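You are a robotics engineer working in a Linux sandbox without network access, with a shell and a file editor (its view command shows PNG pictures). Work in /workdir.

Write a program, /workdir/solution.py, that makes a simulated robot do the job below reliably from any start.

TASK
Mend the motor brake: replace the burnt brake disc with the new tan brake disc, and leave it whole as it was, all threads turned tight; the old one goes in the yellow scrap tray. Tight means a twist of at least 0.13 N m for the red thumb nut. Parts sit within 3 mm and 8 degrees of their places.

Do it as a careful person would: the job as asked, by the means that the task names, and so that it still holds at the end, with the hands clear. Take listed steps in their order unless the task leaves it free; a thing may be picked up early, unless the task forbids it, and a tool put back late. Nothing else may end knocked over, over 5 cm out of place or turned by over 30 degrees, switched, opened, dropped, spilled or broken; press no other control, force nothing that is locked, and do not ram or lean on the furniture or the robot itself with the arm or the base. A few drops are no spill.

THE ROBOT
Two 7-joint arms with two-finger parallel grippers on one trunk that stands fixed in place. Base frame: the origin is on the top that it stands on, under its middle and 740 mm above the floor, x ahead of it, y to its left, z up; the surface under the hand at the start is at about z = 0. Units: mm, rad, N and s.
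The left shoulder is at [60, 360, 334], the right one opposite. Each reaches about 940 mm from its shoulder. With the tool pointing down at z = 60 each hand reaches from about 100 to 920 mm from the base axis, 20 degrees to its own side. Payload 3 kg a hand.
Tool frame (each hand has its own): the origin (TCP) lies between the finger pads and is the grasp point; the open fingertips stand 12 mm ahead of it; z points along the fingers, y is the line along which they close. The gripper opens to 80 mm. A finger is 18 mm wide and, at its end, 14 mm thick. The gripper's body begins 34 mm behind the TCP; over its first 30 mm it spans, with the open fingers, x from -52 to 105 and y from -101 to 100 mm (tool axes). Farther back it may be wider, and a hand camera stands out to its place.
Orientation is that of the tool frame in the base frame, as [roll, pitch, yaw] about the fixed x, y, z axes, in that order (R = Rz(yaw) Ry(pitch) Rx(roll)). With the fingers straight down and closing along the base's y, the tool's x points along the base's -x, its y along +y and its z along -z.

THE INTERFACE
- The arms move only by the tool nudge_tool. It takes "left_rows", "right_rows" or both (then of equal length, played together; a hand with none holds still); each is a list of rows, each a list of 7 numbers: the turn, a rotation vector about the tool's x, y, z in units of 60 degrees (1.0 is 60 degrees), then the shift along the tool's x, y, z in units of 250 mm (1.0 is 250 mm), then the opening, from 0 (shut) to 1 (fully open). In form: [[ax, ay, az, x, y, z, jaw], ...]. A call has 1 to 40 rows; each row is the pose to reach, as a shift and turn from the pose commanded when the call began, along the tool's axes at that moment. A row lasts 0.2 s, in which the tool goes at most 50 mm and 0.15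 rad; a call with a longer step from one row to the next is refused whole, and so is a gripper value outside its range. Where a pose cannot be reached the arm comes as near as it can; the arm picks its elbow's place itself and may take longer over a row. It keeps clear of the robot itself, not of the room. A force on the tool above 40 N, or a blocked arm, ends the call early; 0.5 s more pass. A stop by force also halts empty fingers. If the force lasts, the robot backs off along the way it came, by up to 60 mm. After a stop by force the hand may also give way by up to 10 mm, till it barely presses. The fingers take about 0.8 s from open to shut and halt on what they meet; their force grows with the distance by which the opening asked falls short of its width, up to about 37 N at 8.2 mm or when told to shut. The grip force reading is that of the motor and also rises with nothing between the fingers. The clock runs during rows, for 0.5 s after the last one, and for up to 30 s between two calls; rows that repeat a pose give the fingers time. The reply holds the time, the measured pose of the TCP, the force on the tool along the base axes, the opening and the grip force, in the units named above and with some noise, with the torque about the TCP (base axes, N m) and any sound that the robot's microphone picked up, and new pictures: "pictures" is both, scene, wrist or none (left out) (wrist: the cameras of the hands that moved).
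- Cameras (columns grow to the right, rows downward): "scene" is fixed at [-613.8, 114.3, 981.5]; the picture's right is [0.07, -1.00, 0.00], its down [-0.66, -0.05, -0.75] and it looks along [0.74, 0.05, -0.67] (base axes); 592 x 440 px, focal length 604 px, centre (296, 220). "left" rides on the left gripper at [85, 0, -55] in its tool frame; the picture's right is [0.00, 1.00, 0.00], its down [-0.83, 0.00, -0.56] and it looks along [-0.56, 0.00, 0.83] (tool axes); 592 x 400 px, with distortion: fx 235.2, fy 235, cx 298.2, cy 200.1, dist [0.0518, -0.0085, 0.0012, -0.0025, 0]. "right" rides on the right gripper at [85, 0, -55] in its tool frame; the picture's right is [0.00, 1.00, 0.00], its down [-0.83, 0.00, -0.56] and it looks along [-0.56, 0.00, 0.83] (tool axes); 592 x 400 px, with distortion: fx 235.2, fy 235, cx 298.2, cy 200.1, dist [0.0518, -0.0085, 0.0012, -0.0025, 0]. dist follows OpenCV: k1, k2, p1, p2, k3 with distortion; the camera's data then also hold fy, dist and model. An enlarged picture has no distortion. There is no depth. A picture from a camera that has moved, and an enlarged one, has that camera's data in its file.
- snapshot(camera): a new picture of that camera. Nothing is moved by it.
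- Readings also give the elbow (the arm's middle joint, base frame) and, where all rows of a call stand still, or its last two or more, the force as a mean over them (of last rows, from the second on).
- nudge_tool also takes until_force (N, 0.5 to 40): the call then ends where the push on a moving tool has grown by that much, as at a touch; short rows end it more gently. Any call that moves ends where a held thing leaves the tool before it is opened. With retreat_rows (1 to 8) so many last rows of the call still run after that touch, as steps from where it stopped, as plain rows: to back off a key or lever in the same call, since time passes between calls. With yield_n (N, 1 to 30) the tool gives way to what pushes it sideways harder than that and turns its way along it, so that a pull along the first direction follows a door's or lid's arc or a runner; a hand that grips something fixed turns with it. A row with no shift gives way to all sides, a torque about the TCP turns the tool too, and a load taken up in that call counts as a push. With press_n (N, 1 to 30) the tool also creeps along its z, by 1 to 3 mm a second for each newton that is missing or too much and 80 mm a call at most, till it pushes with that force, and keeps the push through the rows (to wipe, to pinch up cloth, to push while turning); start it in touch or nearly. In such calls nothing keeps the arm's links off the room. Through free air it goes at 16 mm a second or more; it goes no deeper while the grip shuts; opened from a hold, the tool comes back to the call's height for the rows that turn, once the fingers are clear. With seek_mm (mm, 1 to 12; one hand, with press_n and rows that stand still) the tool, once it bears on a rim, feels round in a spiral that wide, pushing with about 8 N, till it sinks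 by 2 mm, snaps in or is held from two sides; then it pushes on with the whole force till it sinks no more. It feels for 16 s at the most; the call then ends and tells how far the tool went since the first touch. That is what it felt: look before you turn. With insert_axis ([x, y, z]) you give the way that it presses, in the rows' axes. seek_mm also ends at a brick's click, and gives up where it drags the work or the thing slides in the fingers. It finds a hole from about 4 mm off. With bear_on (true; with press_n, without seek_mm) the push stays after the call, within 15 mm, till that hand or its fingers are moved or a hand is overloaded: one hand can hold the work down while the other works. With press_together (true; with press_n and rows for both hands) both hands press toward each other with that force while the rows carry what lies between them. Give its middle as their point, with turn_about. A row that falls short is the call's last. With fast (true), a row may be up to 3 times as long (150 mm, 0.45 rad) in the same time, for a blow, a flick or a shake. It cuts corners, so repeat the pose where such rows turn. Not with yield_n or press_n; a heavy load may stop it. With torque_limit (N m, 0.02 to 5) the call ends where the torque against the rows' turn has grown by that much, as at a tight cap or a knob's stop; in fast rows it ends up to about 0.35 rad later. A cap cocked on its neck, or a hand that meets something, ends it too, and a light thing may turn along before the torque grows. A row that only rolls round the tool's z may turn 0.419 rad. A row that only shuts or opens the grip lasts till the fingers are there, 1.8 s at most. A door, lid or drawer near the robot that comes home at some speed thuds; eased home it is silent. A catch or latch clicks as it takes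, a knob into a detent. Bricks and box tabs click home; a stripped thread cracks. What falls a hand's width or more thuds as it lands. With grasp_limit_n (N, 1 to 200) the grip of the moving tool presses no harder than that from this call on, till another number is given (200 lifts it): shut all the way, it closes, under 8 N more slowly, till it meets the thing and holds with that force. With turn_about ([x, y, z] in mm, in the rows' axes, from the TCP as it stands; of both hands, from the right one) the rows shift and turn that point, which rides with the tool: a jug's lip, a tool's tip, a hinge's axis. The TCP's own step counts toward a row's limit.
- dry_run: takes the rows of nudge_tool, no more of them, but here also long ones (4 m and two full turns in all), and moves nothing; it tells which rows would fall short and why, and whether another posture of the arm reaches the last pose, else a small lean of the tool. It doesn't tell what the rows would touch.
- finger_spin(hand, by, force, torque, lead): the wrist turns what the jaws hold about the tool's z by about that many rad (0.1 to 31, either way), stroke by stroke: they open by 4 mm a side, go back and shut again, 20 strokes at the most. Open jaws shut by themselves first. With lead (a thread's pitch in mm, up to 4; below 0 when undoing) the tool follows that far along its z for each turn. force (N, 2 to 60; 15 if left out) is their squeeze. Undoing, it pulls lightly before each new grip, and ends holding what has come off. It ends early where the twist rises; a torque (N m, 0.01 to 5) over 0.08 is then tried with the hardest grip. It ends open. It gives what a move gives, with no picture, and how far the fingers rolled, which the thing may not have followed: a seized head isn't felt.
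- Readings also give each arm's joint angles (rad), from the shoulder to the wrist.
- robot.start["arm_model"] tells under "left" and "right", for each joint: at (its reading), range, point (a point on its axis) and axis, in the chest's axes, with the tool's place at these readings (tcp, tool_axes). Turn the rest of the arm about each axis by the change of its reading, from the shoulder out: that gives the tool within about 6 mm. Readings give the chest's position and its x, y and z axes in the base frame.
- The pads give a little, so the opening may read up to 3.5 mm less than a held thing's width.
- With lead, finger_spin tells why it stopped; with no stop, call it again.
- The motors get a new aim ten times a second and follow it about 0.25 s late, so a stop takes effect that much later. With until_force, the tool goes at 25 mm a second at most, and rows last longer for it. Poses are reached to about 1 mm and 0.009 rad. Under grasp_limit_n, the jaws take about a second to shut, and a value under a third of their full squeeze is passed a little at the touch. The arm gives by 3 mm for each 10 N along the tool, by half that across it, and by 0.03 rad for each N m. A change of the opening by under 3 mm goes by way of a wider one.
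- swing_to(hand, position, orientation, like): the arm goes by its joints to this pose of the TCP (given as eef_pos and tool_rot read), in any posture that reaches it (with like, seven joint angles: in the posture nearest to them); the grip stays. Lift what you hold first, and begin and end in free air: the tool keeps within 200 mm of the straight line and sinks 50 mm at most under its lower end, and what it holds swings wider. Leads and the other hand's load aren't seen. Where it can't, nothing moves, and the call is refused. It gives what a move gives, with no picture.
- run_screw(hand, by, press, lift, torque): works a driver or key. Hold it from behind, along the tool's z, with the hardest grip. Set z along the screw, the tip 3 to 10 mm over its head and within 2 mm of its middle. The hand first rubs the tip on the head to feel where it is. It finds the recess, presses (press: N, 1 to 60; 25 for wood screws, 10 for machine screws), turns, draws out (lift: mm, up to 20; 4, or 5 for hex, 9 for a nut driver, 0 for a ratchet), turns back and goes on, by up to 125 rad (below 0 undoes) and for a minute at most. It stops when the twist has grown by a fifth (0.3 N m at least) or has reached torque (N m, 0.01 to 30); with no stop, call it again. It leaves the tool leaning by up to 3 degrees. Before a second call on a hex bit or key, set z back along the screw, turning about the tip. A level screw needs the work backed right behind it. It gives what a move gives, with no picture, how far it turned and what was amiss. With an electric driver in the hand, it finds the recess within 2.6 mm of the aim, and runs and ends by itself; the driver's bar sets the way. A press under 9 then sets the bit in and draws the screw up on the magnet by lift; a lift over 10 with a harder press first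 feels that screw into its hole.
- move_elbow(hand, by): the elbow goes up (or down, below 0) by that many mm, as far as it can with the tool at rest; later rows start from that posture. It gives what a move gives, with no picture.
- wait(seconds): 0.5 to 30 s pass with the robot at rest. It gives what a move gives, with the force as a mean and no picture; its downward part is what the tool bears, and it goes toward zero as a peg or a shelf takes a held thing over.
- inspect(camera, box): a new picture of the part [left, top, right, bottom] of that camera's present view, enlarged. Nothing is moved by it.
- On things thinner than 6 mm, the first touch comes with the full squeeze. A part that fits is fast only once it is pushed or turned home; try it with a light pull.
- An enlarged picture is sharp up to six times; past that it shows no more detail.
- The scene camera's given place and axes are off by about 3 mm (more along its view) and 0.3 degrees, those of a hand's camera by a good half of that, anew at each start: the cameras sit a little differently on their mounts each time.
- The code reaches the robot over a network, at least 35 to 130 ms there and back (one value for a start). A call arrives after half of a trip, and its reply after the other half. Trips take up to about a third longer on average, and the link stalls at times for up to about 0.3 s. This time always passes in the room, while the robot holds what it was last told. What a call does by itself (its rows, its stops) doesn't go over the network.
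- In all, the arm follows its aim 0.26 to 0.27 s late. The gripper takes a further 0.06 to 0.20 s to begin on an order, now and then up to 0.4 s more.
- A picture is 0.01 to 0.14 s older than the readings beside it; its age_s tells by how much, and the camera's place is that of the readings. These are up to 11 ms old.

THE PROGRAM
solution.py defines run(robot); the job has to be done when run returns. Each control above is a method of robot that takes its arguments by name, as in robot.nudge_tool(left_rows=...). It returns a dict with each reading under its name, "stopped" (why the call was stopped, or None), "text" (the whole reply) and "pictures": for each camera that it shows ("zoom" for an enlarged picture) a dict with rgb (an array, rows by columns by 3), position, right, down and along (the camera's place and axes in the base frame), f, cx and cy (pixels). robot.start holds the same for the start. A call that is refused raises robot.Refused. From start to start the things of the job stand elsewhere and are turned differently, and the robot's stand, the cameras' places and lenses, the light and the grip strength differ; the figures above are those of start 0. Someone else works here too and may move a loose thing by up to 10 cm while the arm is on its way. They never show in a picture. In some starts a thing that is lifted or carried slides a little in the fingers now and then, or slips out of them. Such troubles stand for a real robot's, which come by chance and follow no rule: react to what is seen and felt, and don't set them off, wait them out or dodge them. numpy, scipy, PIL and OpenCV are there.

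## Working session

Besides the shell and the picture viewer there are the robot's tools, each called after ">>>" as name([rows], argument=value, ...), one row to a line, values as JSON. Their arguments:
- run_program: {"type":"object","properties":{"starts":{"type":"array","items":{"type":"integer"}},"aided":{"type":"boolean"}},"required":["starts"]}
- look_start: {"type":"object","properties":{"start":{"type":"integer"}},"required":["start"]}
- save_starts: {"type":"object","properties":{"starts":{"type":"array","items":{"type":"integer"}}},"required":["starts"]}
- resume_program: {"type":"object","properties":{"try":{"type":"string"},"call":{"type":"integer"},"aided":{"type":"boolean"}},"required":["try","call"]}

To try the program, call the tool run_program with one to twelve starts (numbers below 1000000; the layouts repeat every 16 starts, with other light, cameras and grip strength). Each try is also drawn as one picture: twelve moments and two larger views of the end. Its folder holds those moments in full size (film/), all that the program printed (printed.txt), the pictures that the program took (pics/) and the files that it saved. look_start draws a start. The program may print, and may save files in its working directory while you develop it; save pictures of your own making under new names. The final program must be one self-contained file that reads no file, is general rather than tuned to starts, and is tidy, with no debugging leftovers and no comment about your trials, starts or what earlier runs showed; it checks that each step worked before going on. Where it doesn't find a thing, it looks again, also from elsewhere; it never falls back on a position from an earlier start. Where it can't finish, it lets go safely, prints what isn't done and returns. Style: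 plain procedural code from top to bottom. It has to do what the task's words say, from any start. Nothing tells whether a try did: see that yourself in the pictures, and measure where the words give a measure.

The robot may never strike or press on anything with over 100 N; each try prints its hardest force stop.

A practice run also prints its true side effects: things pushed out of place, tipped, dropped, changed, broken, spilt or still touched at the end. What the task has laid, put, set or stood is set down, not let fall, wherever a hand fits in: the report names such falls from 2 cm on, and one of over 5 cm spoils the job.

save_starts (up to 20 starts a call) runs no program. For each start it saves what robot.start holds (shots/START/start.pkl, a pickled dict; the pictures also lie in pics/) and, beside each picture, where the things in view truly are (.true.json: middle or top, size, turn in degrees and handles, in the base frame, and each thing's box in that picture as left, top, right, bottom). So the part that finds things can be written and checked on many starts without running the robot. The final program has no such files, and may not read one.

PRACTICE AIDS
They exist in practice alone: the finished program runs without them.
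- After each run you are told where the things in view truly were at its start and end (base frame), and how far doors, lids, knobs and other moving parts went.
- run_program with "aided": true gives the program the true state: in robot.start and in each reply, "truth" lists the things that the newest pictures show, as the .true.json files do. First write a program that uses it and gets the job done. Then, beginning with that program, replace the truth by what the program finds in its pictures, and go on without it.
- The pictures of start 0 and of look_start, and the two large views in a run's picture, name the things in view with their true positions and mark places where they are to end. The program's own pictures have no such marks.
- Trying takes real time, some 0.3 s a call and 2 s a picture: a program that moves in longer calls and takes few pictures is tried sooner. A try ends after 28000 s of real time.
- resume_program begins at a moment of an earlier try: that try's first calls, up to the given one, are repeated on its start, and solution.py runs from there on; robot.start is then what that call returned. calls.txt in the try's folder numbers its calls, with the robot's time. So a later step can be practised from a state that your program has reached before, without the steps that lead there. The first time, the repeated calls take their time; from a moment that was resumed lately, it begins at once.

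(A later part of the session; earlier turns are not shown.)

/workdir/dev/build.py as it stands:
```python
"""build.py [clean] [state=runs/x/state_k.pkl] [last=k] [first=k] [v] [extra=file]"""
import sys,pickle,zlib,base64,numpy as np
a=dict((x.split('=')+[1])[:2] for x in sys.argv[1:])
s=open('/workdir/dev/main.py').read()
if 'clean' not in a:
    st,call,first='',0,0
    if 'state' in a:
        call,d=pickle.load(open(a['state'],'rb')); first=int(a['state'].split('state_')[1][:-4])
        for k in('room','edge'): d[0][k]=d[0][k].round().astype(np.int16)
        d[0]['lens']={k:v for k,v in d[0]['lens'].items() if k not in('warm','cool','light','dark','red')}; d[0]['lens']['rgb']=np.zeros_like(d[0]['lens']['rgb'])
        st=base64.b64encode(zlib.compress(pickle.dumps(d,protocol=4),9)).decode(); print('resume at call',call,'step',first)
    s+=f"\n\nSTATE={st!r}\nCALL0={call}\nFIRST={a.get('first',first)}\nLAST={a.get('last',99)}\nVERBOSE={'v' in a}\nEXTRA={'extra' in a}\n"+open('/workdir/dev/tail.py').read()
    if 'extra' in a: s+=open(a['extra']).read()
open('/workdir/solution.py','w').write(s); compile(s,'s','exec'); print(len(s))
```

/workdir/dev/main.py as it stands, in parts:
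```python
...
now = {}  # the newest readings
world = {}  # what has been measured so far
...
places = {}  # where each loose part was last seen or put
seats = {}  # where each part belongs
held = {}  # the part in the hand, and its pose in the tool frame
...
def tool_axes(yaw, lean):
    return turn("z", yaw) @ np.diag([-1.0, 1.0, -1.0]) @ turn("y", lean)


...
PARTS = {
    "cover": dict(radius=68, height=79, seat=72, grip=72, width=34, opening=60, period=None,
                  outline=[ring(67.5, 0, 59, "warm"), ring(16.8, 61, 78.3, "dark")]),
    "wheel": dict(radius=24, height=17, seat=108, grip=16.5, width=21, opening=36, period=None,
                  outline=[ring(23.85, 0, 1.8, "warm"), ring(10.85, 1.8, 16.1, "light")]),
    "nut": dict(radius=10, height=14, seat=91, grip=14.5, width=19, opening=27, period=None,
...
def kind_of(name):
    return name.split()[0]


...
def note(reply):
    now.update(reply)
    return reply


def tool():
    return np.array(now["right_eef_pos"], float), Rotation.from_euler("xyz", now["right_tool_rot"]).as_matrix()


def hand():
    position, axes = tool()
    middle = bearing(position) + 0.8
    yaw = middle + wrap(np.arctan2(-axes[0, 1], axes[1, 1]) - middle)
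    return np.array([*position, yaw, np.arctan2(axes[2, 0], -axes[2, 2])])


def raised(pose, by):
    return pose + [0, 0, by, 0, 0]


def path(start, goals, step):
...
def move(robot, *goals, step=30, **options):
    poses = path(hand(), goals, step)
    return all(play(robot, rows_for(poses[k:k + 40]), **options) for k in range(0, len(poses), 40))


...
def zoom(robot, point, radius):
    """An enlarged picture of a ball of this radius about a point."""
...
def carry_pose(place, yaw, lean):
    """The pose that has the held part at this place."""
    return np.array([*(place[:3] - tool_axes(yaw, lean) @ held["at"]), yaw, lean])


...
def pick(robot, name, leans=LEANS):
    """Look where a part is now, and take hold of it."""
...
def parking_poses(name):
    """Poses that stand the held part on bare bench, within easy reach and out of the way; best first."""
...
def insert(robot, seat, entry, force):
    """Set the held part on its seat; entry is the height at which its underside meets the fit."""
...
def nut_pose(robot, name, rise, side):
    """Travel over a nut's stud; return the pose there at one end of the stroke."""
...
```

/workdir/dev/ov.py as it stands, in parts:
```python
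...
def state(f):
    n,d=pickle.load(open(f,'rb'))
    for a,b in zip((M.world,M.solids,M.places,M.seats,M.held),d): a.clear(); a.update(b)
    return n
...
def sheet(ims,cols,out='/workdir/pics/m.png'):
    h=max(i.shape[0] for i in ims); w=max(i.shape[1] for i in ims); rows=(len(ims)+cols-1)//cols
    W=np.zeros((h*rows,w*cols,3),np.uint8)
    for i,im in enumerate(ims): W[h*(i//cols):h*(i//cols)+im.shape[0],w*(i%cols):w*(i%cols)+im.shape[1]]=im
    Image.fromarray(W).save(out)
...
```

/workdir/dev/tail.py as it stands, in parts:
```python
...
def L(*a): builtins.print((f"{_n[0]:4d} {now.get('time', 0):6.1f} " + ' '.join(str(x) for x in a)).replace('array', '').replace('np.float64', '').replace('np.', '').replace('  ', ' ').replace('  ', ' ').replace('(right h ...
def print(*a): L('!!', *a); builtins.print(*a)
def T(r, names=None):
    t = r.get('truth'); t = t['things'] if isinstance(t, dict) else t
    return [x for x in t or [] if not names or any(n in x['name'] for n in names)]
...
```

```bash
cd /workdir; sed -n '/===== 8/,$p' runs/023_start0/log.txt | cut -c1-210 | head -90
```

```text
 167 430.6 ===== 8 take off the pressure plate real 314 wall 205
 168 430.6 > 1 {} [399.4, 19.9, 43.6] F [0.4, 0.7, -0.4] T 0.0 w 55.7
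 170 431.8 > 10 {} [292.9, 187.8, 164.8] F [-1.1, 0.6, -0.2] T -0.02 w 55.7
 170 435.2 approach (([293.68, 187.86, 105.5 , 2.65, 0. ]), 'elbow', [220.3, -225.1, 584.4], 'q', ([ 0.4, 0.5, 0.8, 2. , -0.5, 0.8, -1.2]))
 171 435.2 > 3 {} [292.9, 187.4, 129.8] F [0.2, 0.3, -0.2] T 0.0 w 55.7
 172 436.5 > 7 {'until_force': 6} [294.8, 187.7, 106.8] F [-0.3, 0.1, -1.1] T -0.02 w 55.7
 173 438.7 > 1 {} [294.7, 187.5, 106.7] F [0.4, -0.3, 0.1] T 0.01 w 45.6
 173 440.3 grasp ('plate', ([-1.07, -0. , 20.7 ]), 45.6, 36.8, [0.4, -0.3, 0.1])
 174 440.3 dry row 11, 12, 13, 14, 15, 16, 17, 18, 19 (row 11: the arm would meet the robot's body; short 
 175 440.3 dry row 13, 14, 15, 16, 17, 18, 19, 20, 21 (row 13: the arm would meet the robot's body; short 
 176 440.3 dry row 11, 12, 13, 14, 15, 16, 17, 18, 19 (row 11: the arm would meet the robot's body; short 
 177 440.3 dry row 13, 14, 15, 16, 17, 18, 19, 20, 21 (row 13: the arm would meet the robot's body; short 
 178 440.3 dry row 11, 12, 13, 14, 15, 16, 17, 18, 19 (row 11: the arm would meet the robot's body; short 
 179 440.3 dry row 13, 14, 15, 16, 17, 18, 19, 20, 21 (row 13: the arm would meet the robot's body; short 
 180 440.3 dry row 10, 11, 12, 13, 14, 15, 16, 17, 18, 19 (row 10: the arm would meet the robot's body; sh
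 181 440.3 dry row 12, 13, 14, 15, 16, 17, 18, 19, 20, 21 (row 12: the arm would meet the robot's body; sh
 182 440.3 dry row 9, 10, 11, 12, 13, 14, 15, 16, 17, 18, 19 (row 9: the arm would meet the robot's body; 
 183 440.3 dry row 11, 12, 13, 14, 15, 16, 17, 18, 19, 20, 21 (row 11: the arm would meet the robot's body
 185 440.3 > 35 {} [399.5, -191.7, 53.7] F [0.1, 0.3, -2.5] T -0.03 w 45.6
 185 451.3 approach (([ 399.58, -190.98, 20.7 , 1.16, 0. ]), 'elbow', [202.2, -311.3, 624.6], 'q', ([ 0.2, 0.2, 0.2, 2.8, -0.2, 0.2, -0.6]))
 186 451.3 > 6 {'until_force': 4} [400.3, -190.7, 25.9] F [-0.4, 0.0, -3.1] T -0.01 w 45.6
 187 453.1 > 13 {'until_force': 3} row 5 touch [400.0, -189.9, 21.2] F [-0.1, 0.0, -2.2] T 0.01 w 45.2
 187 454.9 lower (True_, (0.4992827419643895))
 188 454.9 > 1 {} [400.1, -190.0, 21.3] F [-0.6, -0.8, 0.0] T 0.03 w 56.4
 189 456.0 > 1 {} [399.5, -190.6, 50.7] F [0.4, -0.1, 0.6] T 0.0 w 56.4
 189 456.8 ===== 9 measure the shaft's square real 341 wall 205
 191 456.8 > 34 {} [239.4, 223.3, 176.7] F [-0.1, 0.7, 0.2] T -0.02 w 56.4
 191 464.6 approach (([239.11, 223.18, 178. , 2.57, 0. ]), 'elbow', [211.9, -206.5, 578.6], 'q', ([ 0.5, 0.5, 0.8, 2. , -0.5, 0.9, -1. ]))
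 194 464.6 > 15 {} [281.5, 252.6, 177.6] F [0.0, -0.7, 0.0] T -0.01 w 56.4
 194 468.6 approach (([280.99, 251.61, 178. , 1.77, 0. ]), 'elbow', [212.1, -180.0, 561.8], 'q', ([ 0.7, 0.6, 0.6, 1.8, -0.4, 0.9, -0.3]))
 197 468.6 > 15 {} [329.7, 241.1, 177.5] F [-0.9, 0.2, 0.4] T 0.0 w 56.4
 197 472.5 approach (([330.57, 241.38, 178. , 0.97, 0. ]), 'elbow', [208.1, -179.3, 562.6], 'q', ([ 0.7, 0.6, 0.5, 1.8, -0.3, 0.9, 0.4]))
 198 472.5 square_turn -44.629097
 198 472.5 ===== 10 put the burnt disc in the tray real 351 wall 205
 199 472.5 > 1 {} [329.8, 241.0, 177.6] F [0.0, -0.1, 0.2] T 0.01 w 38.2
 201 476.7 > 5 {} [294.4, 187.7, 160.8] F [0.4, 0.0, -0.5] T 0.0 w 38.2
 201 479.2 approach (([293.68, 187.86, 100. , 0.99, 0. ]), 'elbow', [184.7, -205.9, 590.9], 'q', ([ 0.7, 0.4, 0.5, 2. , -0.3, 0.8, 0.4]))
 202 479.2 > 4 {} [292.8, 188.1, 124.4] F [1.9, -0.7, -0.2] T 0.0 w 38.2
 203 480.7 > 7 {'until_force': 6} [294.0, 188.3, 100.0] F [0.0, 0.7, -0.1] T -0.01 w 38.2
 204 482.8 > 1 {} [293.9, 188.3, 100.1] F [0.0, -0.5, 0.1] T 0.02 w 25.0
 204 484.0 grasp ('disc old', ([ 0.44, -0. , 22.1 ]), 25.0, 37.4, [0.0, -0.5, 0.1])
 206 484.0 > 12 {} [204.8, -2.8, 150.2] F [-0.5, 0.7, 0.0] T 0.0 w 25.0
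 206 489.2 approach (([204.44, -2.8 , 26.1 , 1.18, 0. ]), 'elbow', [50.4, -307.1, 655.0], 'q', ([ 0.6, -0.1, 0.6, 2.8, 0.2, 0.5, -0.1]))
 207 489.2 locate_tray [201.25 -3.25]
 208 489.2 > 6 {} [204.0, -2.7, 61.5] F [-0.3, 1.1, -0.8] T 0.0 w 25.0
 209 491.2 > 7 {'until_force': 4} [204.8, -2.5, 30.4] F [0.5, 0.2, 0.2] T 0.02 w 25.0
 210 493.3 > 13 {'until_force': 3} row 5 touch [205.1, -2.4, 25.8] F [0.2, 0.3, -0.6] T -0.02 w 25.0
 210 495.0 lower (True_, (-0.2996613491133182))
 211 495.0 > 1 {} [205.1, -2.4, 25.8] F [0.0, 0.5, -0.5] T -0.01 w 38.1
 212 496.6 > 1 {} [203.8, -3.0, 54.9] F [0.6, 0.2, 0.1] T 0.05 w 38.1
 212 497.5 ===== 11 fit the new disc real 372 wall 205
 213 497.5 > 1 {} [203.7, -2.5, 54.9] F [-0.1, 0.3, 0.3] T -0.01 w 38.1
 215 498.4 > 28 {} [364.9, 112.0, 84.4] F [-0.1, -0.4, -0.5] T -0.02 w 38.1
 215 505.5 approach (([363.78, 112.82, 24.4 , 2.22, -0.36]), 'elbow', [307.5, -297.2, 540.6], 'q', ([ 0. , 0.7, 0.9, 2.2, -0.4, 0.4, -1.1]))
 216 505.5 true [('disc', [360.0, 115.0, 10.0], -164.0, 0)]
 216 505.5 fit_outline (([360.1 , 115.68, 0. ]), ([0., 0., 0.]), (0.79))
 216 505.5 square_turn 15.573826
 217 505.5 > 4 {} [361.0, 113.8, 49.2] F [-0.1, -0.3, 0.0] T -0.01 w 38.1
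 218 507.2 > 7 {'until_force': 6} [361.6, 114.2, 24.1] F [0.1, -0.5, 0.3] T 0.01 w 38.1
 219 509.2 > 1 {} [361.7, 114.1, 24.2] F [-0.6, 0.6, 0.1] T 0.0 w 25.4
 219 510.3 grasp ('disc', ([ 6.47, 0. , 23.43]), 25.4, 37.2, [-0.6, 0.6, 0.1])
 220 510.3 dry row 12, 13, 14, 15, 16, 17, 18, 19, 20, 21, 22 (row 12: the arm would meet the robot's body
 221 510.3 dry row 18, 19, 20, 21, 22, 23, 24, 25 (row 18: the arm would meet the robot's body; short by 1
 222 510.3 dry row 13, 14, 15, 16, 17, 18, 19, 20, 21, 22, 23 (row 13: the arm would meet the robot's body
 223 510.3 dry row 18, 19, 20, 21, 22, 23, 24, 25 (row 18: the arm would meet the robot's body; short by 2
 224 510.3 dry row 12, 13, 14, 15, 16, 17, 18, 19, 20, 21, 22, 23 (row 12: the arm would meet the robot's 
 225 510.3 dry row 18, 19, 20, 21, 22, 23, 24, 25 (row 18: the arm would meet the robot's body; short by 3
 226 510.3 dry row 12, 13, 14, 15, 16, 17, 18, 19, 20, 21, 22, 23 (row 12: the arm would meet the robot's 
 227 510.3 dry row 16, 17, 18, 19, 20, 21, 22, 23, 24, 25 (row 16: the arm would meet the robot's body; sh
 228 510.3 dry row 12, 13, 14, 15, 16, 17, 18, 19, 20, 21, 22, 23 (row 12: the arm would meet the robot's 
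 229 510.3 dry row 15, 16, 17, 18, 19, 20, 21, 22, 23, 24, 25 (row 15: the arm would meet the robot's body
 230 510.3 dry row 12, 13, 14, 15, 16, 17, 18, 19, 20, 21, 22, 23 (row 12: the arm would meet the robot's 
 231 510.3 dry row 16, 17, 18, 19, 20, 21, 22, 23, 24, 25, 26 (row 16: the arm would meet the robot's body
 232 510.3 dry row 12, 13, 14, 15, 16, 17, 18, 19, 20, 21, 22, 23 (row 12: the arm would meet the robot's 
 233 510.3 dry row 15, 16, 17, 18, 19, 20, 21, 22, 23, 24, 25, 26 (row 15: the arm would meet the robot's 
 234 510.3 dry row 12, 13, 14, 15, 16, 17, 18, 19, 20, 21, 22, 23 (row 12: the arm would meet the robot's 
 235 510.3 dry row 15, 16, 17, 18, 19, 20, 21, 22, 23, 24, 25, 26 (row 15: the arm would meet the robot's 
 236 510.3 dry row 12, 13, 14, 15, 16, 17, 18, 19, 20, 21, 22, 23 (row 12: the arm would meet the robot's 
 237 510.3 dry row 15, 16, 17, 18, 19, 20, 21, 22, 23, 24, 25, 26 (row 15: the arm would meet the robot's 
 238 510.3 dry row 13, 14, 15, 16, 17, 18, 19, 20, 21, 22, 23 (row 13: the arm would meet the robot's body
 239 510.3 dry row 15, 16, 17, 18, 19, 20, 21, 22, 23, 24, 25, 26 (row 15: the arm would meet the robot's 
 240 510.3 dry row 22, 23, 24, 25, 26, 27, 28, 29, 30, 31, 32 (row 22: the arm would meet the robot's body
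 241 510.3 dry row 12, 13, 14, 15, 16, 17, 18, 19, 20, 21, 22, 23 (row 12: the arm would meet the robot's 
 241 510.3 !! fit the new disc: the hand cannot get there
 242 510.3 dry row 12, 13, 14, 15, 16, 17, 18, 19, 20, 21, 22 (row 12: the arm would meet the robot's body
 243 510.3 dry row 18, 19, 20, 21, 22, 23, 24, 25 (row 18: the arm would meet the robot's body; short by 1
 244 510.3 dry row 13, 14, 15, 16, 17, 18, 19, 20, 21, 22, 23 (row 13: the arm would meet the robot's body
 245 510.3 dry row 18, 19, 20, 21, 22, 23, 24, 25 (row 18: the arm would meet the robot's body; short by 2
 246 510.3 dry row 12, 13, 14, 15, 16, 17, 18, 19, 20, 21, 22, 23 (row 12: the arm would meet the robot's 
 247 510.3 dry row 18, 19, 20, 21, 22, 23, 24, 25 (row 18: the arm would meet the robot's body; short by 3
```

```bash
cd /workdir && sed -n '/===== 8/,$p' runs/023_start9/log.txt | cut -c1-250 | head -24; echo; sed -n '/===== 11/,$p' runs/023_start8/log.txt | cut -c1-200 | head -100
```

```text
 159 398.9 ===== 8 take off the pressure plate real 289 wall 227
 160 398.9 > 1 {} [490.0, 168.7, 44.3] F [0.3, -0.5, -0.4] T -0.03 w 56.1
 162 400.2 > 12 {} [223.4, 116.3, 164.4] F [-0.1, -0.5, -0.5] T 0.02 w 56.1
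 162 403.9 approach (([223.28, 116.22, 105.5 , 2.72, 0. ]), 'elbow', [159.5, -262.3, 628.1], 'q', ([ 0.3, 0.2, 0.9, 2.4, -0.3, 0.7, -1.2]))
 163 403.9 > 3 {} [223.2, 116.4, 130.3] F [0.2, 0.4, -0.3] T 0.02 w 56.1
 164 405.2 > 7 {'until_force': 6} [223.4, 116.6, 104.6] F [-0.2, -0.9, 0.1] T 0.02 w 56.1
 165 407.2 > 1 {} [223.5, 116.5, 104.7] F [1.0, 0.6, -0.4] T -0.03 w 45.7
 165 408.8 grasp ('plate', ([-0.02, 0. , 18.7 ]), 45.7, 36.4, [1.0, 0.6, -0.4])
 166 408.8 dry row 7, 8, 9, 10, 11, 12, 13, 14, 15, 16, 17 (row 7: the arm would meet the robot's body; sh
 167 408.8 dry row 9, 10, 11, 12, 13, 14, 15, 16, 17, 18, 19 (row 9: the arm would meet the robot's body; 
 168 408.8 dry row 7, 8, 9, 10, 11, 12, 13, 14, 15, 16, 17 (row 7: the arm would meet the robot's body; sh
 169 408.8 dry row 9, 10, 11, 12, 13, 14, 15, 16, 17, 18, 19 (row 9: the arm would meet the robot's body; 
 170 408.8 dry row 7, 8, 9, 10, 11, 12, 13, 14, 15, 16, 17 (row 7: the arm would meet the robot's body; sh
 171 408.8 dry row 9, 10, 11, 12, 13, 14, 15, 16, 17, 18, 19 (row 9: the arm would meet the robot's body; 
 172 408.8 dry row 7, 8, 9, 10, 11, 12, 13, 14, 15, 16, 17 (row 7: the arm would meet the robot's body; sh
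 173 408.8 dry row 9, 10, 11, 12, 13, 14, 15, 16, 17, 18, 19 (row 9: the arm would meet the robot's body; 
 174 408.8 dry row 7, 8, 9, 10, 11, 12, 13, 14, 15, 16, 17 (row 7: the arm would meet the robot's body; sh
 175 408.8 dry row 9, 10, 11, 12, 13, 14, 15, 16, 17, 18, 19 (row 9: the arm would meet the robot's body; 
 176 408.8 dry row 7, 8, 9, 10, 11, 12, 13, 14, 15, 16, 17 (row 7: the arm would meet the robot's body; sh
 177 408.8 dry row 9, 10, 11, 12, 13, 14, 15, 16, 17, 18, 19 (row 9: the arm would meet the robot's body; 
 178 408.8 dry row 7, 8, 9, 10, 11, 12, 13, 14, 15, 16, 17 (row 7: the arm would meet the robot's body; sh
 179 408.8 dry row 9, 10, 11, 12, 13, 14, 15, 16, 17, 18, 19 (row 9: the arm would meet the robot's body; 
 180 408.8 dry row 8, 9, 10, 11, 12, 13, 14, 15, 16, 17, 18 (row 8: the arm would meet the robot's body; s
 181 408.8 dry row 10, 11, 12, 13, 14, 15, 16, 17, 18, 19, 20 (row 10: the arm would meet the robot's body

 195 452.4 ===== 11 fit the new disc real 343 wall 185
 196 452.4 > 1 {} [200.9, -3.9, 56.5] F [0.3, 0.5, -0.4] T -0.01 w 38.5
 198 453.2 > 8 {} [164.7, 152.8, 83.9] F [0.6, -0.7, -0.3] T 0.0 w 38.5
 198 456.2 approach (([164.2 , 151.4 , 22. , 0.93, 0. ]), 'elbow', [151.3, -185.1, 594.4], 'q', ([ 0.9, 0.4, 0.4, 2.3, -0.3, 0.5, 0.7]))
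 199 456.2 true [('disc', [165.0, 152.0, 10.0], -172.0, 0)]
 199 456.2 fit_outline (([163.35, 151.39, 0. ]), ([0., 0., 0.]), (0.89))
 199 456.2 square_turn 7.38403
 200 456.2 > 4 {} [161.7, 151.0, 43.4] F [0.2, 0.3, -0.9] T -0.02 w 38.5
 201 457.8 > 6 {'until_force': 6} [163.8, 150.9, 22.3] F [-0.1, -1.1, -0.2] T -0.03 w 38.5
 202 459.6 > 1 {} [163.7, 150.9, 22.4] F [-0.4, 0.0, -0.3] T -0.01 w 25.6
 202 460.8 grasp ('disc', ([-0.1 , 0. , 22.39]), 25.6, 43.1, [-0.4, 0.0, -0.3])
 204 460.8 > 19 {} [294.5, 186.7, 149.7] F [-1.1, 1.0, -0.8] T 0.0 w 25.6
 204 465.3 approach (([292.64, 187.8 , 100.39, 1.59, 0. ]), 'elbow', [192.4, -202.7, 587.9], 'q', ([ 0.7, 0.4, 0.5, 2. , -0.3, 0.7, -0.2]))
 205 465.3 > 6 {'until_force': 8} [293.3, 187.0, 122.4] F [2.7, -2.6, -1.3] T 0.0 w 25.6
 206 467.1 > 1 {} [293.3, 187.1, 122.4] F [2.1, -4.5, -0.2] T 0.02 w 25.6
 207 468.0 > 1 {} [293.1, 187.1, 122.3] F [4.7, -5.8, -0.2] T -0.02 w 25.6
 208 468.8 > 1 {} [293.3, 187.9, 122.1] F [5.0, -7.5, 0.6] T -0.01 w 25.6
 209 469.6 > 1 {} [293.3, 187.9, 122.1] F [6.5, -9.1, 0.1] T -0.02 w 25.6
 210 470.4 > 1 {} [293.3, 187.9, 122.1] F [8.5, -7.5, 0.3] T 0.01 w 25.6
 211 471.2 > 11 {'until_force': 8} row 5 touch [293.4, 187.9, 116.5] F [1.2, -0.8, -0.7] T 0.05 w 25.6
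 212 472.8 > 1 {} [293.4, 187.9, 121.6] F [-0.1, 0.4, -0.6] T -0.02 w 25.6
 213 473.6 > 1 {} [292.6, 187.9, 123.5] F [1.0, 0.4, -0.1] T -0.03 w 25.6
 214 474.4 > 1 {} [292.6, 187.9, 123.3] F [2.4, 0.6, -1.4] T -0.01 w 25.6
 215 475.2 > 1 {} [292.6, 188.2, 123.5] F [4.6, 0.2, -1.2] T 0.0 w 25.6
 216 476.0 > 1 {} [292.5, 187.9, 123.6] F [5.1, -0.8, -1.4] T -0.01 w 25.6
 217 476.8 > 1 {} [292.6, 188.0, 123.7] F [5.9, 0.0, -2.6] T -0.04 w 25.6
 218 477.6 > 12 {'until_force': 8} row 6 touch [293.4, 187.6, 116.7] F [2.9, 0.5, -1.0] T 0.03 w 25.6
 219 479.3 > 1 {} [292.9, 187.6, 120.9] F [5.2, 0.3, -3.0] T 0.02 w 25.6
 220 480.1 > 1 {} [292.6, 187.8, 123.0] F [4.4, 1.7, -2.5] T 0.02 w 25.6
 221 480.9 > 1 {} [292.7, 188.0, 124.4] F [2.6, 2.0, 0.0] T 0.02 w 25.6
 222 481.7 > 1 {} [292.6, 187.7, 124.1] F [4.4, 4.5, -0.2] T 0.04 w 25.6
 223 482.5 > 1 {} [292.8, 187.5, 123.2] F [3.9, 4.9, 0.7] T 0.02 w 25.6
 224 483.3 > 1 {} [292.6, 186.8, 123.1] F [6.3, 6.2, 1.1] T -0.03 w 25.6
 225 484.1 > 12 {'until_force': 8} row 12 touch [293.1, 186.2, 100.5] F [-0.3, 0.5, 0.2] T 0.03 w 25.6
 225 487.1 feel_in [ 0.46 -1.6 0.11 0. 0. ]
 226 487.1 > 1 {} [293.1, 186.2, 100.4] F [-0.4, -0.7, -0.5] T 0.01 w 38.6
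 227 488.6 > 2 {} [294.2, 186.4, 130.1] F [0.2, 0.4, -0.7] T 0.01 w 38.6
 227 489.6 ===== 12 refit the pressure plate real 372 wall 185
 228 489.6 > 1 {} [294.3, 186.4, 130.0] F [0.5, -0.5, -0.9] T 0.0 w 56.3
 230 490.6 > 19 {} [415.2, -219.0, 79.8] F [-0.3, 0.3, 0.1] T 0.01 w 56.3
 230 495.7 approach (([ 414.75, -219.6 , 19.5 , 1.59, 0. ]), 'elbow', [175.6, -326.0, 636.0], 'q', ([ 0.1, 0.1, 0.2, 2.8, -0.1, 0.2, -1.1]))
 231 495.7 true [('plate', [421.0, -231.0, 9.0], -151.0, 0)]
 231 495.7 fit_outline (([ 414.75, -219.61, 0. ]), ([ 0. , 0. , -60.42]), (1.0))
 232 495.7 > 4 {} [413.9, -220.7, 43.7] F [0.1, 1.0, -0.4] T 0.01 w 56.3
 233 497.3 > 7 {'until_force': 6} [413.8, -218.9, 19.5] F [-0.8, 0.2, -0.4] T 0.0 w 56.3
 234 499.3 > 1 {} [413.7, -219.1, 19.6] F [0.9, 0.0, -0.7] T 0.01 w 45.6
 234 500.3 grasp ('plate', ([ 0.57, -0. , 19.6 ]), 45.6, 43.2, [0.9, 0.0, -0.7])
 236 500.3 > 22 {} [293.7, 187.8, 148.0] F [0.5, -0.7, -2.9] T -0.02 w 45.6
 236 505.6 approach (([292.48, 188.44, 105.6 , 1.86, 0. ]), 'elbow', [201.1, -207.2, 585.8], 'q', ([ 0.6, 0.5, 0.6, 2. , -0.4, 0.7, -0.4]))
 237 505.6 > 5 {'until_force': 8} [291.2, 188.9, 126.2] F [0.3, -0.2, -3.7] T 0.02 w 45.6
 238 507.1 > 1 {} [292.9, 189.0, 126.7] F [0.2, 0.2, -2.4] T -0.04 w 45.6
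 239 507.9 > 1 {} [291.8, 188.7, 125.7] F [-0.4, 0.2, -3.1] T 0.01 w 45.6
 240 508.7 > 1 {} [293.3, 187.5, 125.8] F [-0.1, 0.2, -2.5] T -0.01 w 45.6
 241 509.5 > 1 {} [291.9, 188.3, 125.9] F [0.8, 0.0, -2.6] T 0.02 w 45.6
 242 510.3 > 1 {} [292.9, 188.2, 126.1] F [-0.1, -0.9, -2.7] T 0.03 w 45.6
 243 511.1 > 11 {'until_force': 8} row 11 touch [292.8, 188.6, 105.8] F [0.3, 0.1, -2.0] T 0.0 w 45.6
 243 514.1 feel_in [ 0.32 0.16 0.2 -0. 0. ]
 244 514.1 > 1 {} [292.8, 188.7, 105.9] F [0.4, -1.0, -0.7] T -0.01 w 55.3
 245 515.1 > 2 {} [292.3, 189.3, 136.6] F [-0.8, -0.2, -0.3] T 0.0 w 55.3
 245 516.1 ===== 13 refit and tighten nut 1 real 392 wall 185
 246 516.1 > 1 {} [292.2, 189.3, 136.4] F [0.9, -0.4, -0.6] T 0.01 w 26.7
 248 517.4 > 13 {} [352.9, -68.3, 73.7] F [-0.6, 0.5, 0.2] T 0.0 w 26.7
 248 521.3 approach (([354.25, -69.92, 14.5 , 1.47, 0. ]), 'elbow', [186.7, -285.3, 626.3], 'q', ([ 0.3, 0.2, 0.4, 2.7, -0.3, 0.3, -0.4]))
 249 521.3 true [('nut', [354.0, -71.0, 7.0], -167.0, 0)]
 249 521.3 fit_outline (([353.35, -69.91, 0. ]), ([ -0. , -0. , -98.55]), (1.0))
 250 521.3 > 3 {} [354.2, -70.8, 38.3] F [0.2, 0.6, -0.5] T -0.02 w 26.7
 251 522.6 > 6 {'until_force': 6} [353.4, -70.2, 14.1] F [-0.5, -0.3, 0.2] T 0.03 w 26.7
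 252 524.4 > 1 {} [353.6, -70.5, 14.1] F [-0.2, -0.5, -0.4] T 0.01 w 18.6
 252 525.6 grasp ('nut 1', ([-0.47, 0. , 14.1 ]), 18.6, 43.2, [-0.2, -0.5, -0.4])
 254 525.6 > 32 {} [326.1, 152.2, 142.1] F [0.7, 1.1, 0.5] T -0.03 w 18.6
 254 532.8 approach (([327.28, 153.24, 111.7 , 3.19, 0. ]), 'elbow', [254.9, -254.2, 575.7], 'q', ([ 0.2, 0.6, 0.9, 2.1, -0.6, 0.8, -1.7]))
 255 532.8 > 5 {'until_force': 4} row 5 touch [329.2, 154.1, 121.0] F [0.0, -0.2, -0.4] T 0.01 w 18.6
 256 534.9 > 1 {} [327.9, 153.1, 120.8] F [0.4, 0.8, -0.7] T 0.0 w 18.6
 257 535.7 > 6 {'until_force': 4} row 5 touch [328.0, 152.7, 113.4] F [0.7, 0.9, -0.2] T 0.0 w 18.6
 258 537.3 > 1 {} [327.1, 154.0, 120.5] F [-0.7, 0.3, 0.2] T 0.0 w 18.6
 259 538.1 > 1 {} [327.9, 153.0, 123.0] F [0.7, 0.0, 0.0] T -0.03 w 18.6
 260 538.9 > 1 {} [327.4, 154.0, 121.9] F [0.4, 0.7, -0.4] T 0.01 w 18.6
 261 539.7 > 1 {} [326.6, 152.9, 121.9] F [0.5, -1.2, 0.4] T 0.04 w 18.6
 262 540.5 > 1 {} [327.6, 153.1, 122.8] F [-0.5, -0.4, 0.1] T -0.04 w 18.6
 263 541.3 > 1 {} [328.6, 154.2, 122.9] F [-0.1, 0.0, 0.0] T -0.01 w 18.6
 264 542.1 > 7 {'until_force': 4} row 3 touch [328.2, 154.3, 120.4] F [0.5, -0.8, 0.5] T 0.01 w 18.6
 265 543.2 > 1 {} [327.9, 155.1, 122.4] F [-0.6, -0.7, -1.5] T 0.0 w 18.6
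 266 544.2 > 1 {} [328.1, 151.9, 123.7] F [-0.1, 0.2, -0.4] T 0.01 w 18.6
 267 545.0 > 1 {} [327.9, 151.9, 124.5] F [0.7, -0.4, -0.3] T -0.02 w 18.6
 268 545.8 > 1 {} [327.5, 153.2, 124.5] F [0.1, 0.7, -0.1] T -0.03 w 18.6
 269 546.6 > 1 {} [328.2, 152.0, 124.5] F [-0.5, 0.0, 0.4] T -0.03 w 18.6
 270 547.4 > 1 {} [327.4, 153.3, 124.7] F [0.4, 0.7, 0.4] T -0.01 w 18.6
 271 548.2 > 8 {'until_force': 4} row 6 touch [327.7, 152.8, 113.7] F [0.7, 0.0, -0.4] T -0.01 w 18.5
 272 550.0 > 1 {} [326.3, 151.7, 120.9] F [0.1, 1.0, 0.5] T -0.03 w 18.5
 273 551.0 > 1 {} [329.2, 154.2, 122.7] F [-0.2, -0.1, -0.9] T 0.0 w 18.5
 274 551.8 > 1 {} [329.3, 154.2, 122.8] F [-0.7, 0.4, 0.9] T -0.03 w 18.5
 275 552.6 > 1 {} [327.3, 154.3, 123.1] F [0.1, 0.6, 0.9] T -0.01 w 18.5
 276 553.4 > 1 {} [328.2, 154.7, 122.7] F [-0.2, 0.1, -0.3] T -0.01 w 18.5
 277 554.2 > 1 {} [328.3, 153.7, 122.9] F [-0.4, 0.2, -0.3] T -0.04 w 18.5
 278 555.0 > 7 {'until_force': 4} row 3 touch [328.5, 153.9, 120.6] F [-0.8, -0.3, 1.2] T -0.01 w 18.5
 279 556.2 > 1 {} [328.6, 153.6, 122.8] F [-0.3, 0.2, -0.1] T 0.0 w 18.5
 280 557.0 > 1 {} [327.1, 153.3, 124.8] F [-0.5, 1.0, 0.7] T 0.02 w 18.5
 281 557.7 > 1 {} [325.8, 153.5, 124.5] F [-0.6, 0.7, -1.0] T -0.02 w 18.5
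 282 558.5 > 1 {} [327.1, 152.4, 124.5] F [0.3, 0.3, 1.1] T 0.01 w 18.5
 283 559.3 > 1 {} [326.9, 153.6, 124.4] F [-0.2, -0.1, 0.4] T -0.01 w 18.5
```

```bash
cd /workdir && cat > /tmp/a.py <<'E'
import sys; sys.path.insert(0,'/workdir/dev')
from ov import *
ims=[]
for f,name,pose in (('runs/023_start9/state_8.pkl','plate',[223.5,116.5,104.7,2.72,0]),('runs/023_start0/state_11.pkl','disc',[361.7,114.1,24.2,2.22,-.36])):
    state(f); pose=np.array(pose); ax=M.tool_axes(*pose[3:])
    M.now.update(right_eef_pos=pose[:3],right_tool_rot=M.Rotation.from_matrix(ax).as_euler('xyz'),right_grip_width=40)
    pl=M.places.pop(name); M.held.update(name=name,at=ax.T@(pl[:3]-pose[:3]),axes=ax.T,lean=pose[4])
    P=list(M.parking_poses(name)); print(np.array(P)[:12], len(P))
    im=np.dstack([np.clip(M.world['room']*2,0,255),np.clip(M.world['edge'],0,255)*.5,(M.world['edge']>125)*100]).astype(np.uint8)
    im=cv2.resize(im,None,fx=2,fy=2,interpolation=0)
    def px(p): return (int((p[1]+550)/1.5),int((p[0]+200)/1.5))
    for p in P: cv2.circle(im,px(p),2,(255,255,255),-1)
    for k,p in M.places.items(): cv2.circle(im,px(p),int(M.PARTS[M.kind_of(k)]['radius']/1.5),(255,255,0),1)
    cv2.circle(im,px(M.world['shoulder']),int(350/1.5),(0,255,255),1)
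    ims.append(im[::-1,::-1].copy())
sheet(ims,2)
E
python3 /tmp/a.py; grep -h 'dry' runs/023_start*/log.txt | sed 's/.*(row [0-9]*: //' | cut -c1-50 | sort | uniq -c | sort -rn | head -5; grep "touch" runs/023_start8/log.txt | awk '$1>250' | sed 's/.*touch \[//; s/\].*//' | awk -F, '{printf "%s ", $3}'
```

```text
[[-184.78   80.28   18.7     2.72    0.  ]
 [-199.78   80.28   18.7     2.72    0.  ]
 [-199.78   65.28   18.7     2.72    0.  ]
 [-199.78   50.28   18.7     2.72    0.  ]
 [-199.78   35.28   18.7     2.72    0.  ]
 [-199.78   20.28   18.7     2.72    0.  ]
 [-199.78    5.28   18.7     2.72    0.  ]
 [-199.78   -9.72   18.7     2.72    0.  ]
 [-199.78  -24.72   18.7     2.72    0.  ]
 [-199.78  -39.72   18.7     2.72    0.  ]
 [-199.78  -54.72   18.7     2.72    0.  ]
 [-199.78  -69.72   18.7     2.72    0.  ]] 16
[[-185.8    79.6    24.2     2.22   -0.36]
 [-200.8    79.6    24.2     2.22   -0.36]
 [-200.8    64.6    24.2     2.22   -0.36]
 [-200.8    49.6    24.2     2.22   -0.36]
 [-200.8    34.6    24.2     2.22   -0.36]
 [-200.8    19.6    24.2     2.22   -0.36]
 [-200.8     4.6    24.2     2.22   -0.36]
 [-200.8   -10.4    24.2     2.22   -0.36]
 [-200.8   -25.4    24.2     2.22   -0.36]
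 [-200.8   -40.4    24.2     2.22   -0.36]
 [-200.89  -55.06   24.2     1.82   -0.36]] 11
     76 the arm would meet the robot's body
     60 the arm would meet the robot's 
     45 the arm would meet the robot's body; s
     44 the arm would meet the robot's body; sh
     36 the arm would meet the robot's body; 
 121.0  113.4  120.4  113.7  120.6  113.9  121.3  121.2  121.2  122.0  120.9  121.0  121.1  121.8  114.4  122.3  121.8  121.4  121.0  114.6  121.9  114.8  121.9  122.1  114.7  121.3  122.3  123.1  114.9  122.9  115.2  122.7  122.5  121.7  122.3  115.4  123.2  115.6  122.8  122.1  123.1  121.9  122.7  123.2  123.5  123.3  123.0  123.0  123.6  122.0  122.7  123.7  123.3  115.7  115.8  116.1  124.3  124.3  118.0  123.6  123.8  123.8  122.7  117.1  122.2  123.0  126.3  125.1  121.5  125.4  126.1  126.0  118.1  125.1  117.6  120.6  117.6  120.1  118.7  121.3  125.9  123.0  117.5  122.3  125.7  124.2  120.8  124.7  123.0  124.9  123.0  117.6 
```

View /workdir/pics/m.png

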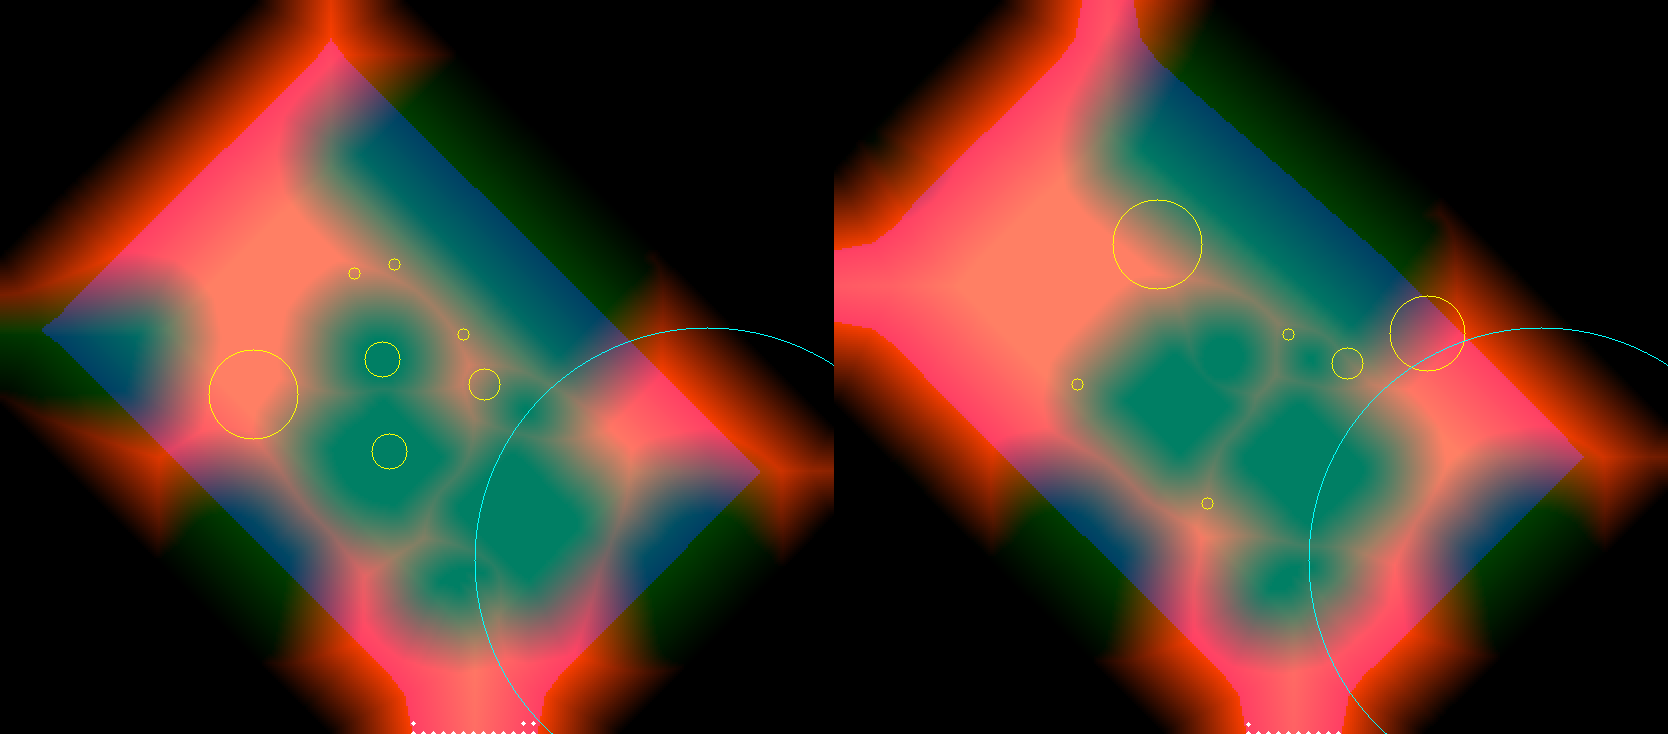

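```bash
cd /workdir && cat > /tmp/x1.py <<'E'

def inhand(robot, tag):
    position, axes = tool()
    zoom(robot, position + axes @ (held['at'] * 0.5), 22); L(tag, 'tcp', position)
def extra(robot):
    name = 'nut 1'
    pick(robot, name); inhand(robot, 'grasped')
    move(robot, raised(hand(), 30)); inhand(robot, 'lifted')
    pose = nut_pose(robot, name, 6.2, 1); inhand(robot, 'over')
    goal = carry_pose(seats[name] + [0, 0, 6.2, 0], pose[3], 0)
    for off in (0, 1.5, 2.5):
        move(robot, raised(goal, 12) + [off, 0, 0, 0, 0], step=8)
        r = note(robot.nudge_tool(right_rows=[[0] * 7] * 5, press_n=8, seek_mm=4)); L(r['text'][:400]); L('off', hand() - goal)
        inhand(robot, 'in')
        move(robot, raised(hand(), 15), step=4); inhand(robot, 'out')
E
python3 dev/build.py state=runs/023_start8/state_13.pkl v extra=/tmp/x1.py; ls runs/023_start8 | head -5; sed -n 245,247p runs/023_start8/calls.txt | cut -c1-150
```

```text
resume at call 245 step 13
95416
calls.txt
film
film.png
log.txt
pic_0000.pkl
245 516.1 s nudge_tool
246 517.4 s nudge_tool
247 518.1 s dry_run
```

>>> resume_program(try="023_start8", call=245, aided=true)

```text
start 8: the program ran to its end; ended at 552 s after 28 calls; force stops 0; side effects: brk nut is still touched; picture: runs/024_start8/film.png
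truly, at the start (base frame, mm): tan brake disc middle [165.0, 152.0, 10.0], turned -172.0 degrees; brake cover middle [293.0, 187.0, 112.0], turned -135.0 degrees; brk scrap top [202.0, -4.0, 4.0], turned -135.0 degrees; leaflet middle [694.0, 206.0, 133.0], turned -137.0 degrees; wing nut middle [356.0, -16.0, 10.0], turned -147.0 degrees
truly, at the end (base frame, mm): tan brake disc middle [293.0, 187.0, 88.0], turned -135.0 degrees; pressure plate middle [302.0, 178.0, 95.0], turned -135.0 degrees; red thumb nut middle [328.0, 153.0, 119.0], turned -69.0 degrees; red thumb nut middle [415.0, 289.0, 7.0], turned -101.0 degrees; code wheel middle [461.0, 230.0, 9.0], turned -112.0 degrees; brake cover middle [446.0, 37.0, 40.0], turned -158.0 degrees; burnt brake disc middle [201.0, -4.0, 14.0], turned -124.0 degrees; brk scrap top [202.0, -4.0, 4.0], turned -135.0 degrees; wing nut middle [356.0, -16.0, 10.0], turned -147.0 degrees; yellow scrap tray middle [202.0, -4.0, 15.0], turned -135.0 degrees; leaflet middle [694.0, 206.0, 133.0], turned -137.0 degrees
```

```bash
cd /workdir; cat runs/024_start8/log.txt | cut -c1-420; python3 dev/ov.py 3 $(ls runs/024_start8/pic_*.pkl | tail -9)
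```

```text
 246 516.1 > 1 {} [292.3, 189.5, 136.4] F [0.1, 0.0, -0.4] T 0.0 w 26.8
 248 517.4 > 13 {} [353.4, -68.8, 73.7] F [-0.6, -0.5, -0.4] T 0.01 w 26.8
 248 521.3 approach (([354.25, -69.92, 14.5 , 1.47, 0. ]), 'elbow', [187.1, -285.2, 624.5], 'q', ([ 0.3, 0.2, 0.4, 2.7, -0.3, 0.3, -0.5]))
 249 521.3 true [('nut', [354.0, -71.0, 7.0], -167.0, 0)]
 249 521.3 fit_outline (([353.45, -70.15, 0. ]), ([ -0. , -0. , -98.55]), (1.0))
 250 521.3 > 3 {} [354.2, -70.8, 38.3] F [0.4, 0.1, 0.0] T 0.05 w 26.8
 251 522.6 > 6 {'until_force': 6} [353.6, -70.5, 14.1] F [0.6, -0.2, -0.1] T 0.02 w 26.8
 252 524.4 > 1 {} [353.6, -70.5, 14.1] F [0.7, 1.3, 0.3] T -0.03 w 18.7
 252 525.6 grasp ('nut 1', ([-0.36, 0. , 14.1 ]), 18.7, 42.9, [0.7, 1.3, 0.3])
 253 525.6 true [('nut', [353.0, -71.0, 7.0], -167.0, 0)]
 253 525.6 grasped tcp [353.6 -70.5 14.1]
 254 525.6 > 2 {} [352.7, -71.1, 43.4] F [0.2, 0.0, -0.1] T -0.01 w 18.7
 255 526.7 true [('nut', [353.0, -71.0, 36.0], -167.0, 1)]
 255 526.7 lifted tcp [352.7 -71.1 43.4]
 257 526.7 > 31 {} [328.8, 153.1, 142.3] F [-0.7, -0.2, 0.2] T 0.01 w 18.7
 257 533.8 approach (([327.28, 153.24, 111.7 , 3.19, 0. ]), 'elbow', [252.7, -248.4, 576.0], 'q', ([ 0.2, 0.6, 0.9, 2.1, -0.6, 0.8, -1.7]))
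 258 533.8 true [('nut', [329.0, 153.0, 133.0], -69.0, 0)]
 258 533.8 over tcp [328.8 153.1 142.3]
 259 533.8 > 3 {} [326.3, 153.4, 123.1] F [-0.2, 0.0, 0.0] T -0.02 w 18.7
 260 535.3 > 5 {'press_n': 8, 'seek_mm': 4} row 5 (right hand): it sank and bears again, or is held from two [327.7, 152.7, 113.0] F [1.4, -0.7, 1.1] T 0.01 w 18.7
 260 537.9 time: 537.9
left_eef_pos: [22.2, 838.1, 619.8]
left_tool_rot: [-3.138, -0.002, -1.494]
left_contact_force: [-0.1, -0.5, -0.4]
left_mean force: [-0.11, -0.08, -0.07]
left_wrist_torque: [0.0, -0.01, 0.02]
left_grip_width: 80.0
left_grip_force: 0.0
left_joint angles: [-1.623, -0.141, -0.024, 1.48, 0.0, 1.805, 0.0]
left_elbow: [55.7, 397.3, 659.7]
right_eef_pos: [327.7, 152.7, 113.0]
right_tool_rot: [
 260 537.9 off [ 0.06 -0.55 1.7 0. 0. ]
 261 537.9 true [('nut', [328.0, 153.0, 104.0], -69.0, 0)]
 261 537.9 in tcp [327.7 152.7 113. ]
 262 537.9 > 4 {} [327.7, 153.0, 128.3] F [-0.5, 0.0, -0.9] T -0.02 w 18.7
 263 539.4 true [('nut', [328.0, 153.0, 119.0], -69.0, 0)]
 263 539.4 out tcp [327.7 153. 128.3]
 264 539.4 > 1 {} [328.6, 153.2, 123.4] F [0.2, 0.1, -1.2] T 0.0 w 18.7
 265 540.3 > 5 {'press_n': 8, 'seek_mm': 4} row 5 (right hand): it sank and bears again, or is held from two [328.0, 152.7, 113.2] F [0.2, -0.4, 0.9] T 0.0 w 18.7
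 265 543.4 time: 543.4
left_eef_pos: [22.2, 838.1, 619.8]
left_tool_rot: [-3.138, -0.002, -1.494]
left_contact_force: [1.5, 0.1, -0.1]
left_mean force: [0.01, 0.04, 0.07]
left_wrist_torque: [-0.01, 0.0, 0.01]
left_grip_width: 80.0
left_grip_force: 0.0
left_joint angles: [-1.623, -0.141, -0.024, 1.48, 0.0, 1.805, 0.0]
left_elbow: [55.7, 397.3, 659.7]
right_eef_pos: [328.0, 152.7, 113.2]
right_tool_rot: [3.14,
 265 543.4 off [ 0.36 -0.55 1.9 0. -0. ]
 266 543.4 true [('nut', [328.0, 153.0, 104.0], -69.0, 0)]
 266 543.4 in tcp [328. 152.7 113.2]
 267 543.4 > 4 {} [328.3, 152.8, 128.4] F [-1.1, 0.2, -0.6] T -0.01 w 18.7
 268 544.9 true [('nut', [329.0, 153.0, 119.0], -69.0, 0)]
 268 544.9 out tcp [328.3 152.8 128.4]
 269 544.9 > 1 {} [330.5, 153.9, 122.6] F [0.2, 0.3, -1.2] T -0.03 w 18.7
 270 545.8 > 5 {'press_n': 8, 'seek_mm': 4} row 5 (right hand): it sank and bears again, or is held from two [327.8, 152.6, 113.1] F [1.0, -1.3, 0.3] T 0.01 w 18.7
 270 550.6 time: 550.6
left_eef_pos: [22.2, 838.1, 619.8]
left_tool_rot: [-3.138, -0.002, -1.494]
left_contact_force: [-0.1, -0.4, 0.8]
left_mean force: [0.09, 0.12, -0.05]
left_wrist_torque: [0.03, 0.02, 0.0]
left_grip_width: 80.0
left_grip_force: 0.1
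left_joint angles: [-1.623, -0.141, -0.024, 1.48, 0.0, 1.805, 0.0]
left_elbow: [55.7, 397.3, 659.7]
right_eef_pos: [327.8, 152.6, 113.1]
right_tool_rot: [-3.1
 270 550.6 off [ 0.16 -0.65 1.8 0. 0. ]
 271 550.6 true [('nut', [328.0, 153.0, 104.0], -69.0, 0)]
 271 550.6 in tcp [327.8 152.6 113.1]
 272 550.6 > 4 {} [327.4, 152.7, 128.1] F [0.0, 0.1, -0.4] T 0.02 w 18.7
 273 552.3 true [('nut', [328.0, 153.0, 119.0], -69.0, 0)]
 273 552.3 out tcp [327.4 152.7 128.1]
```

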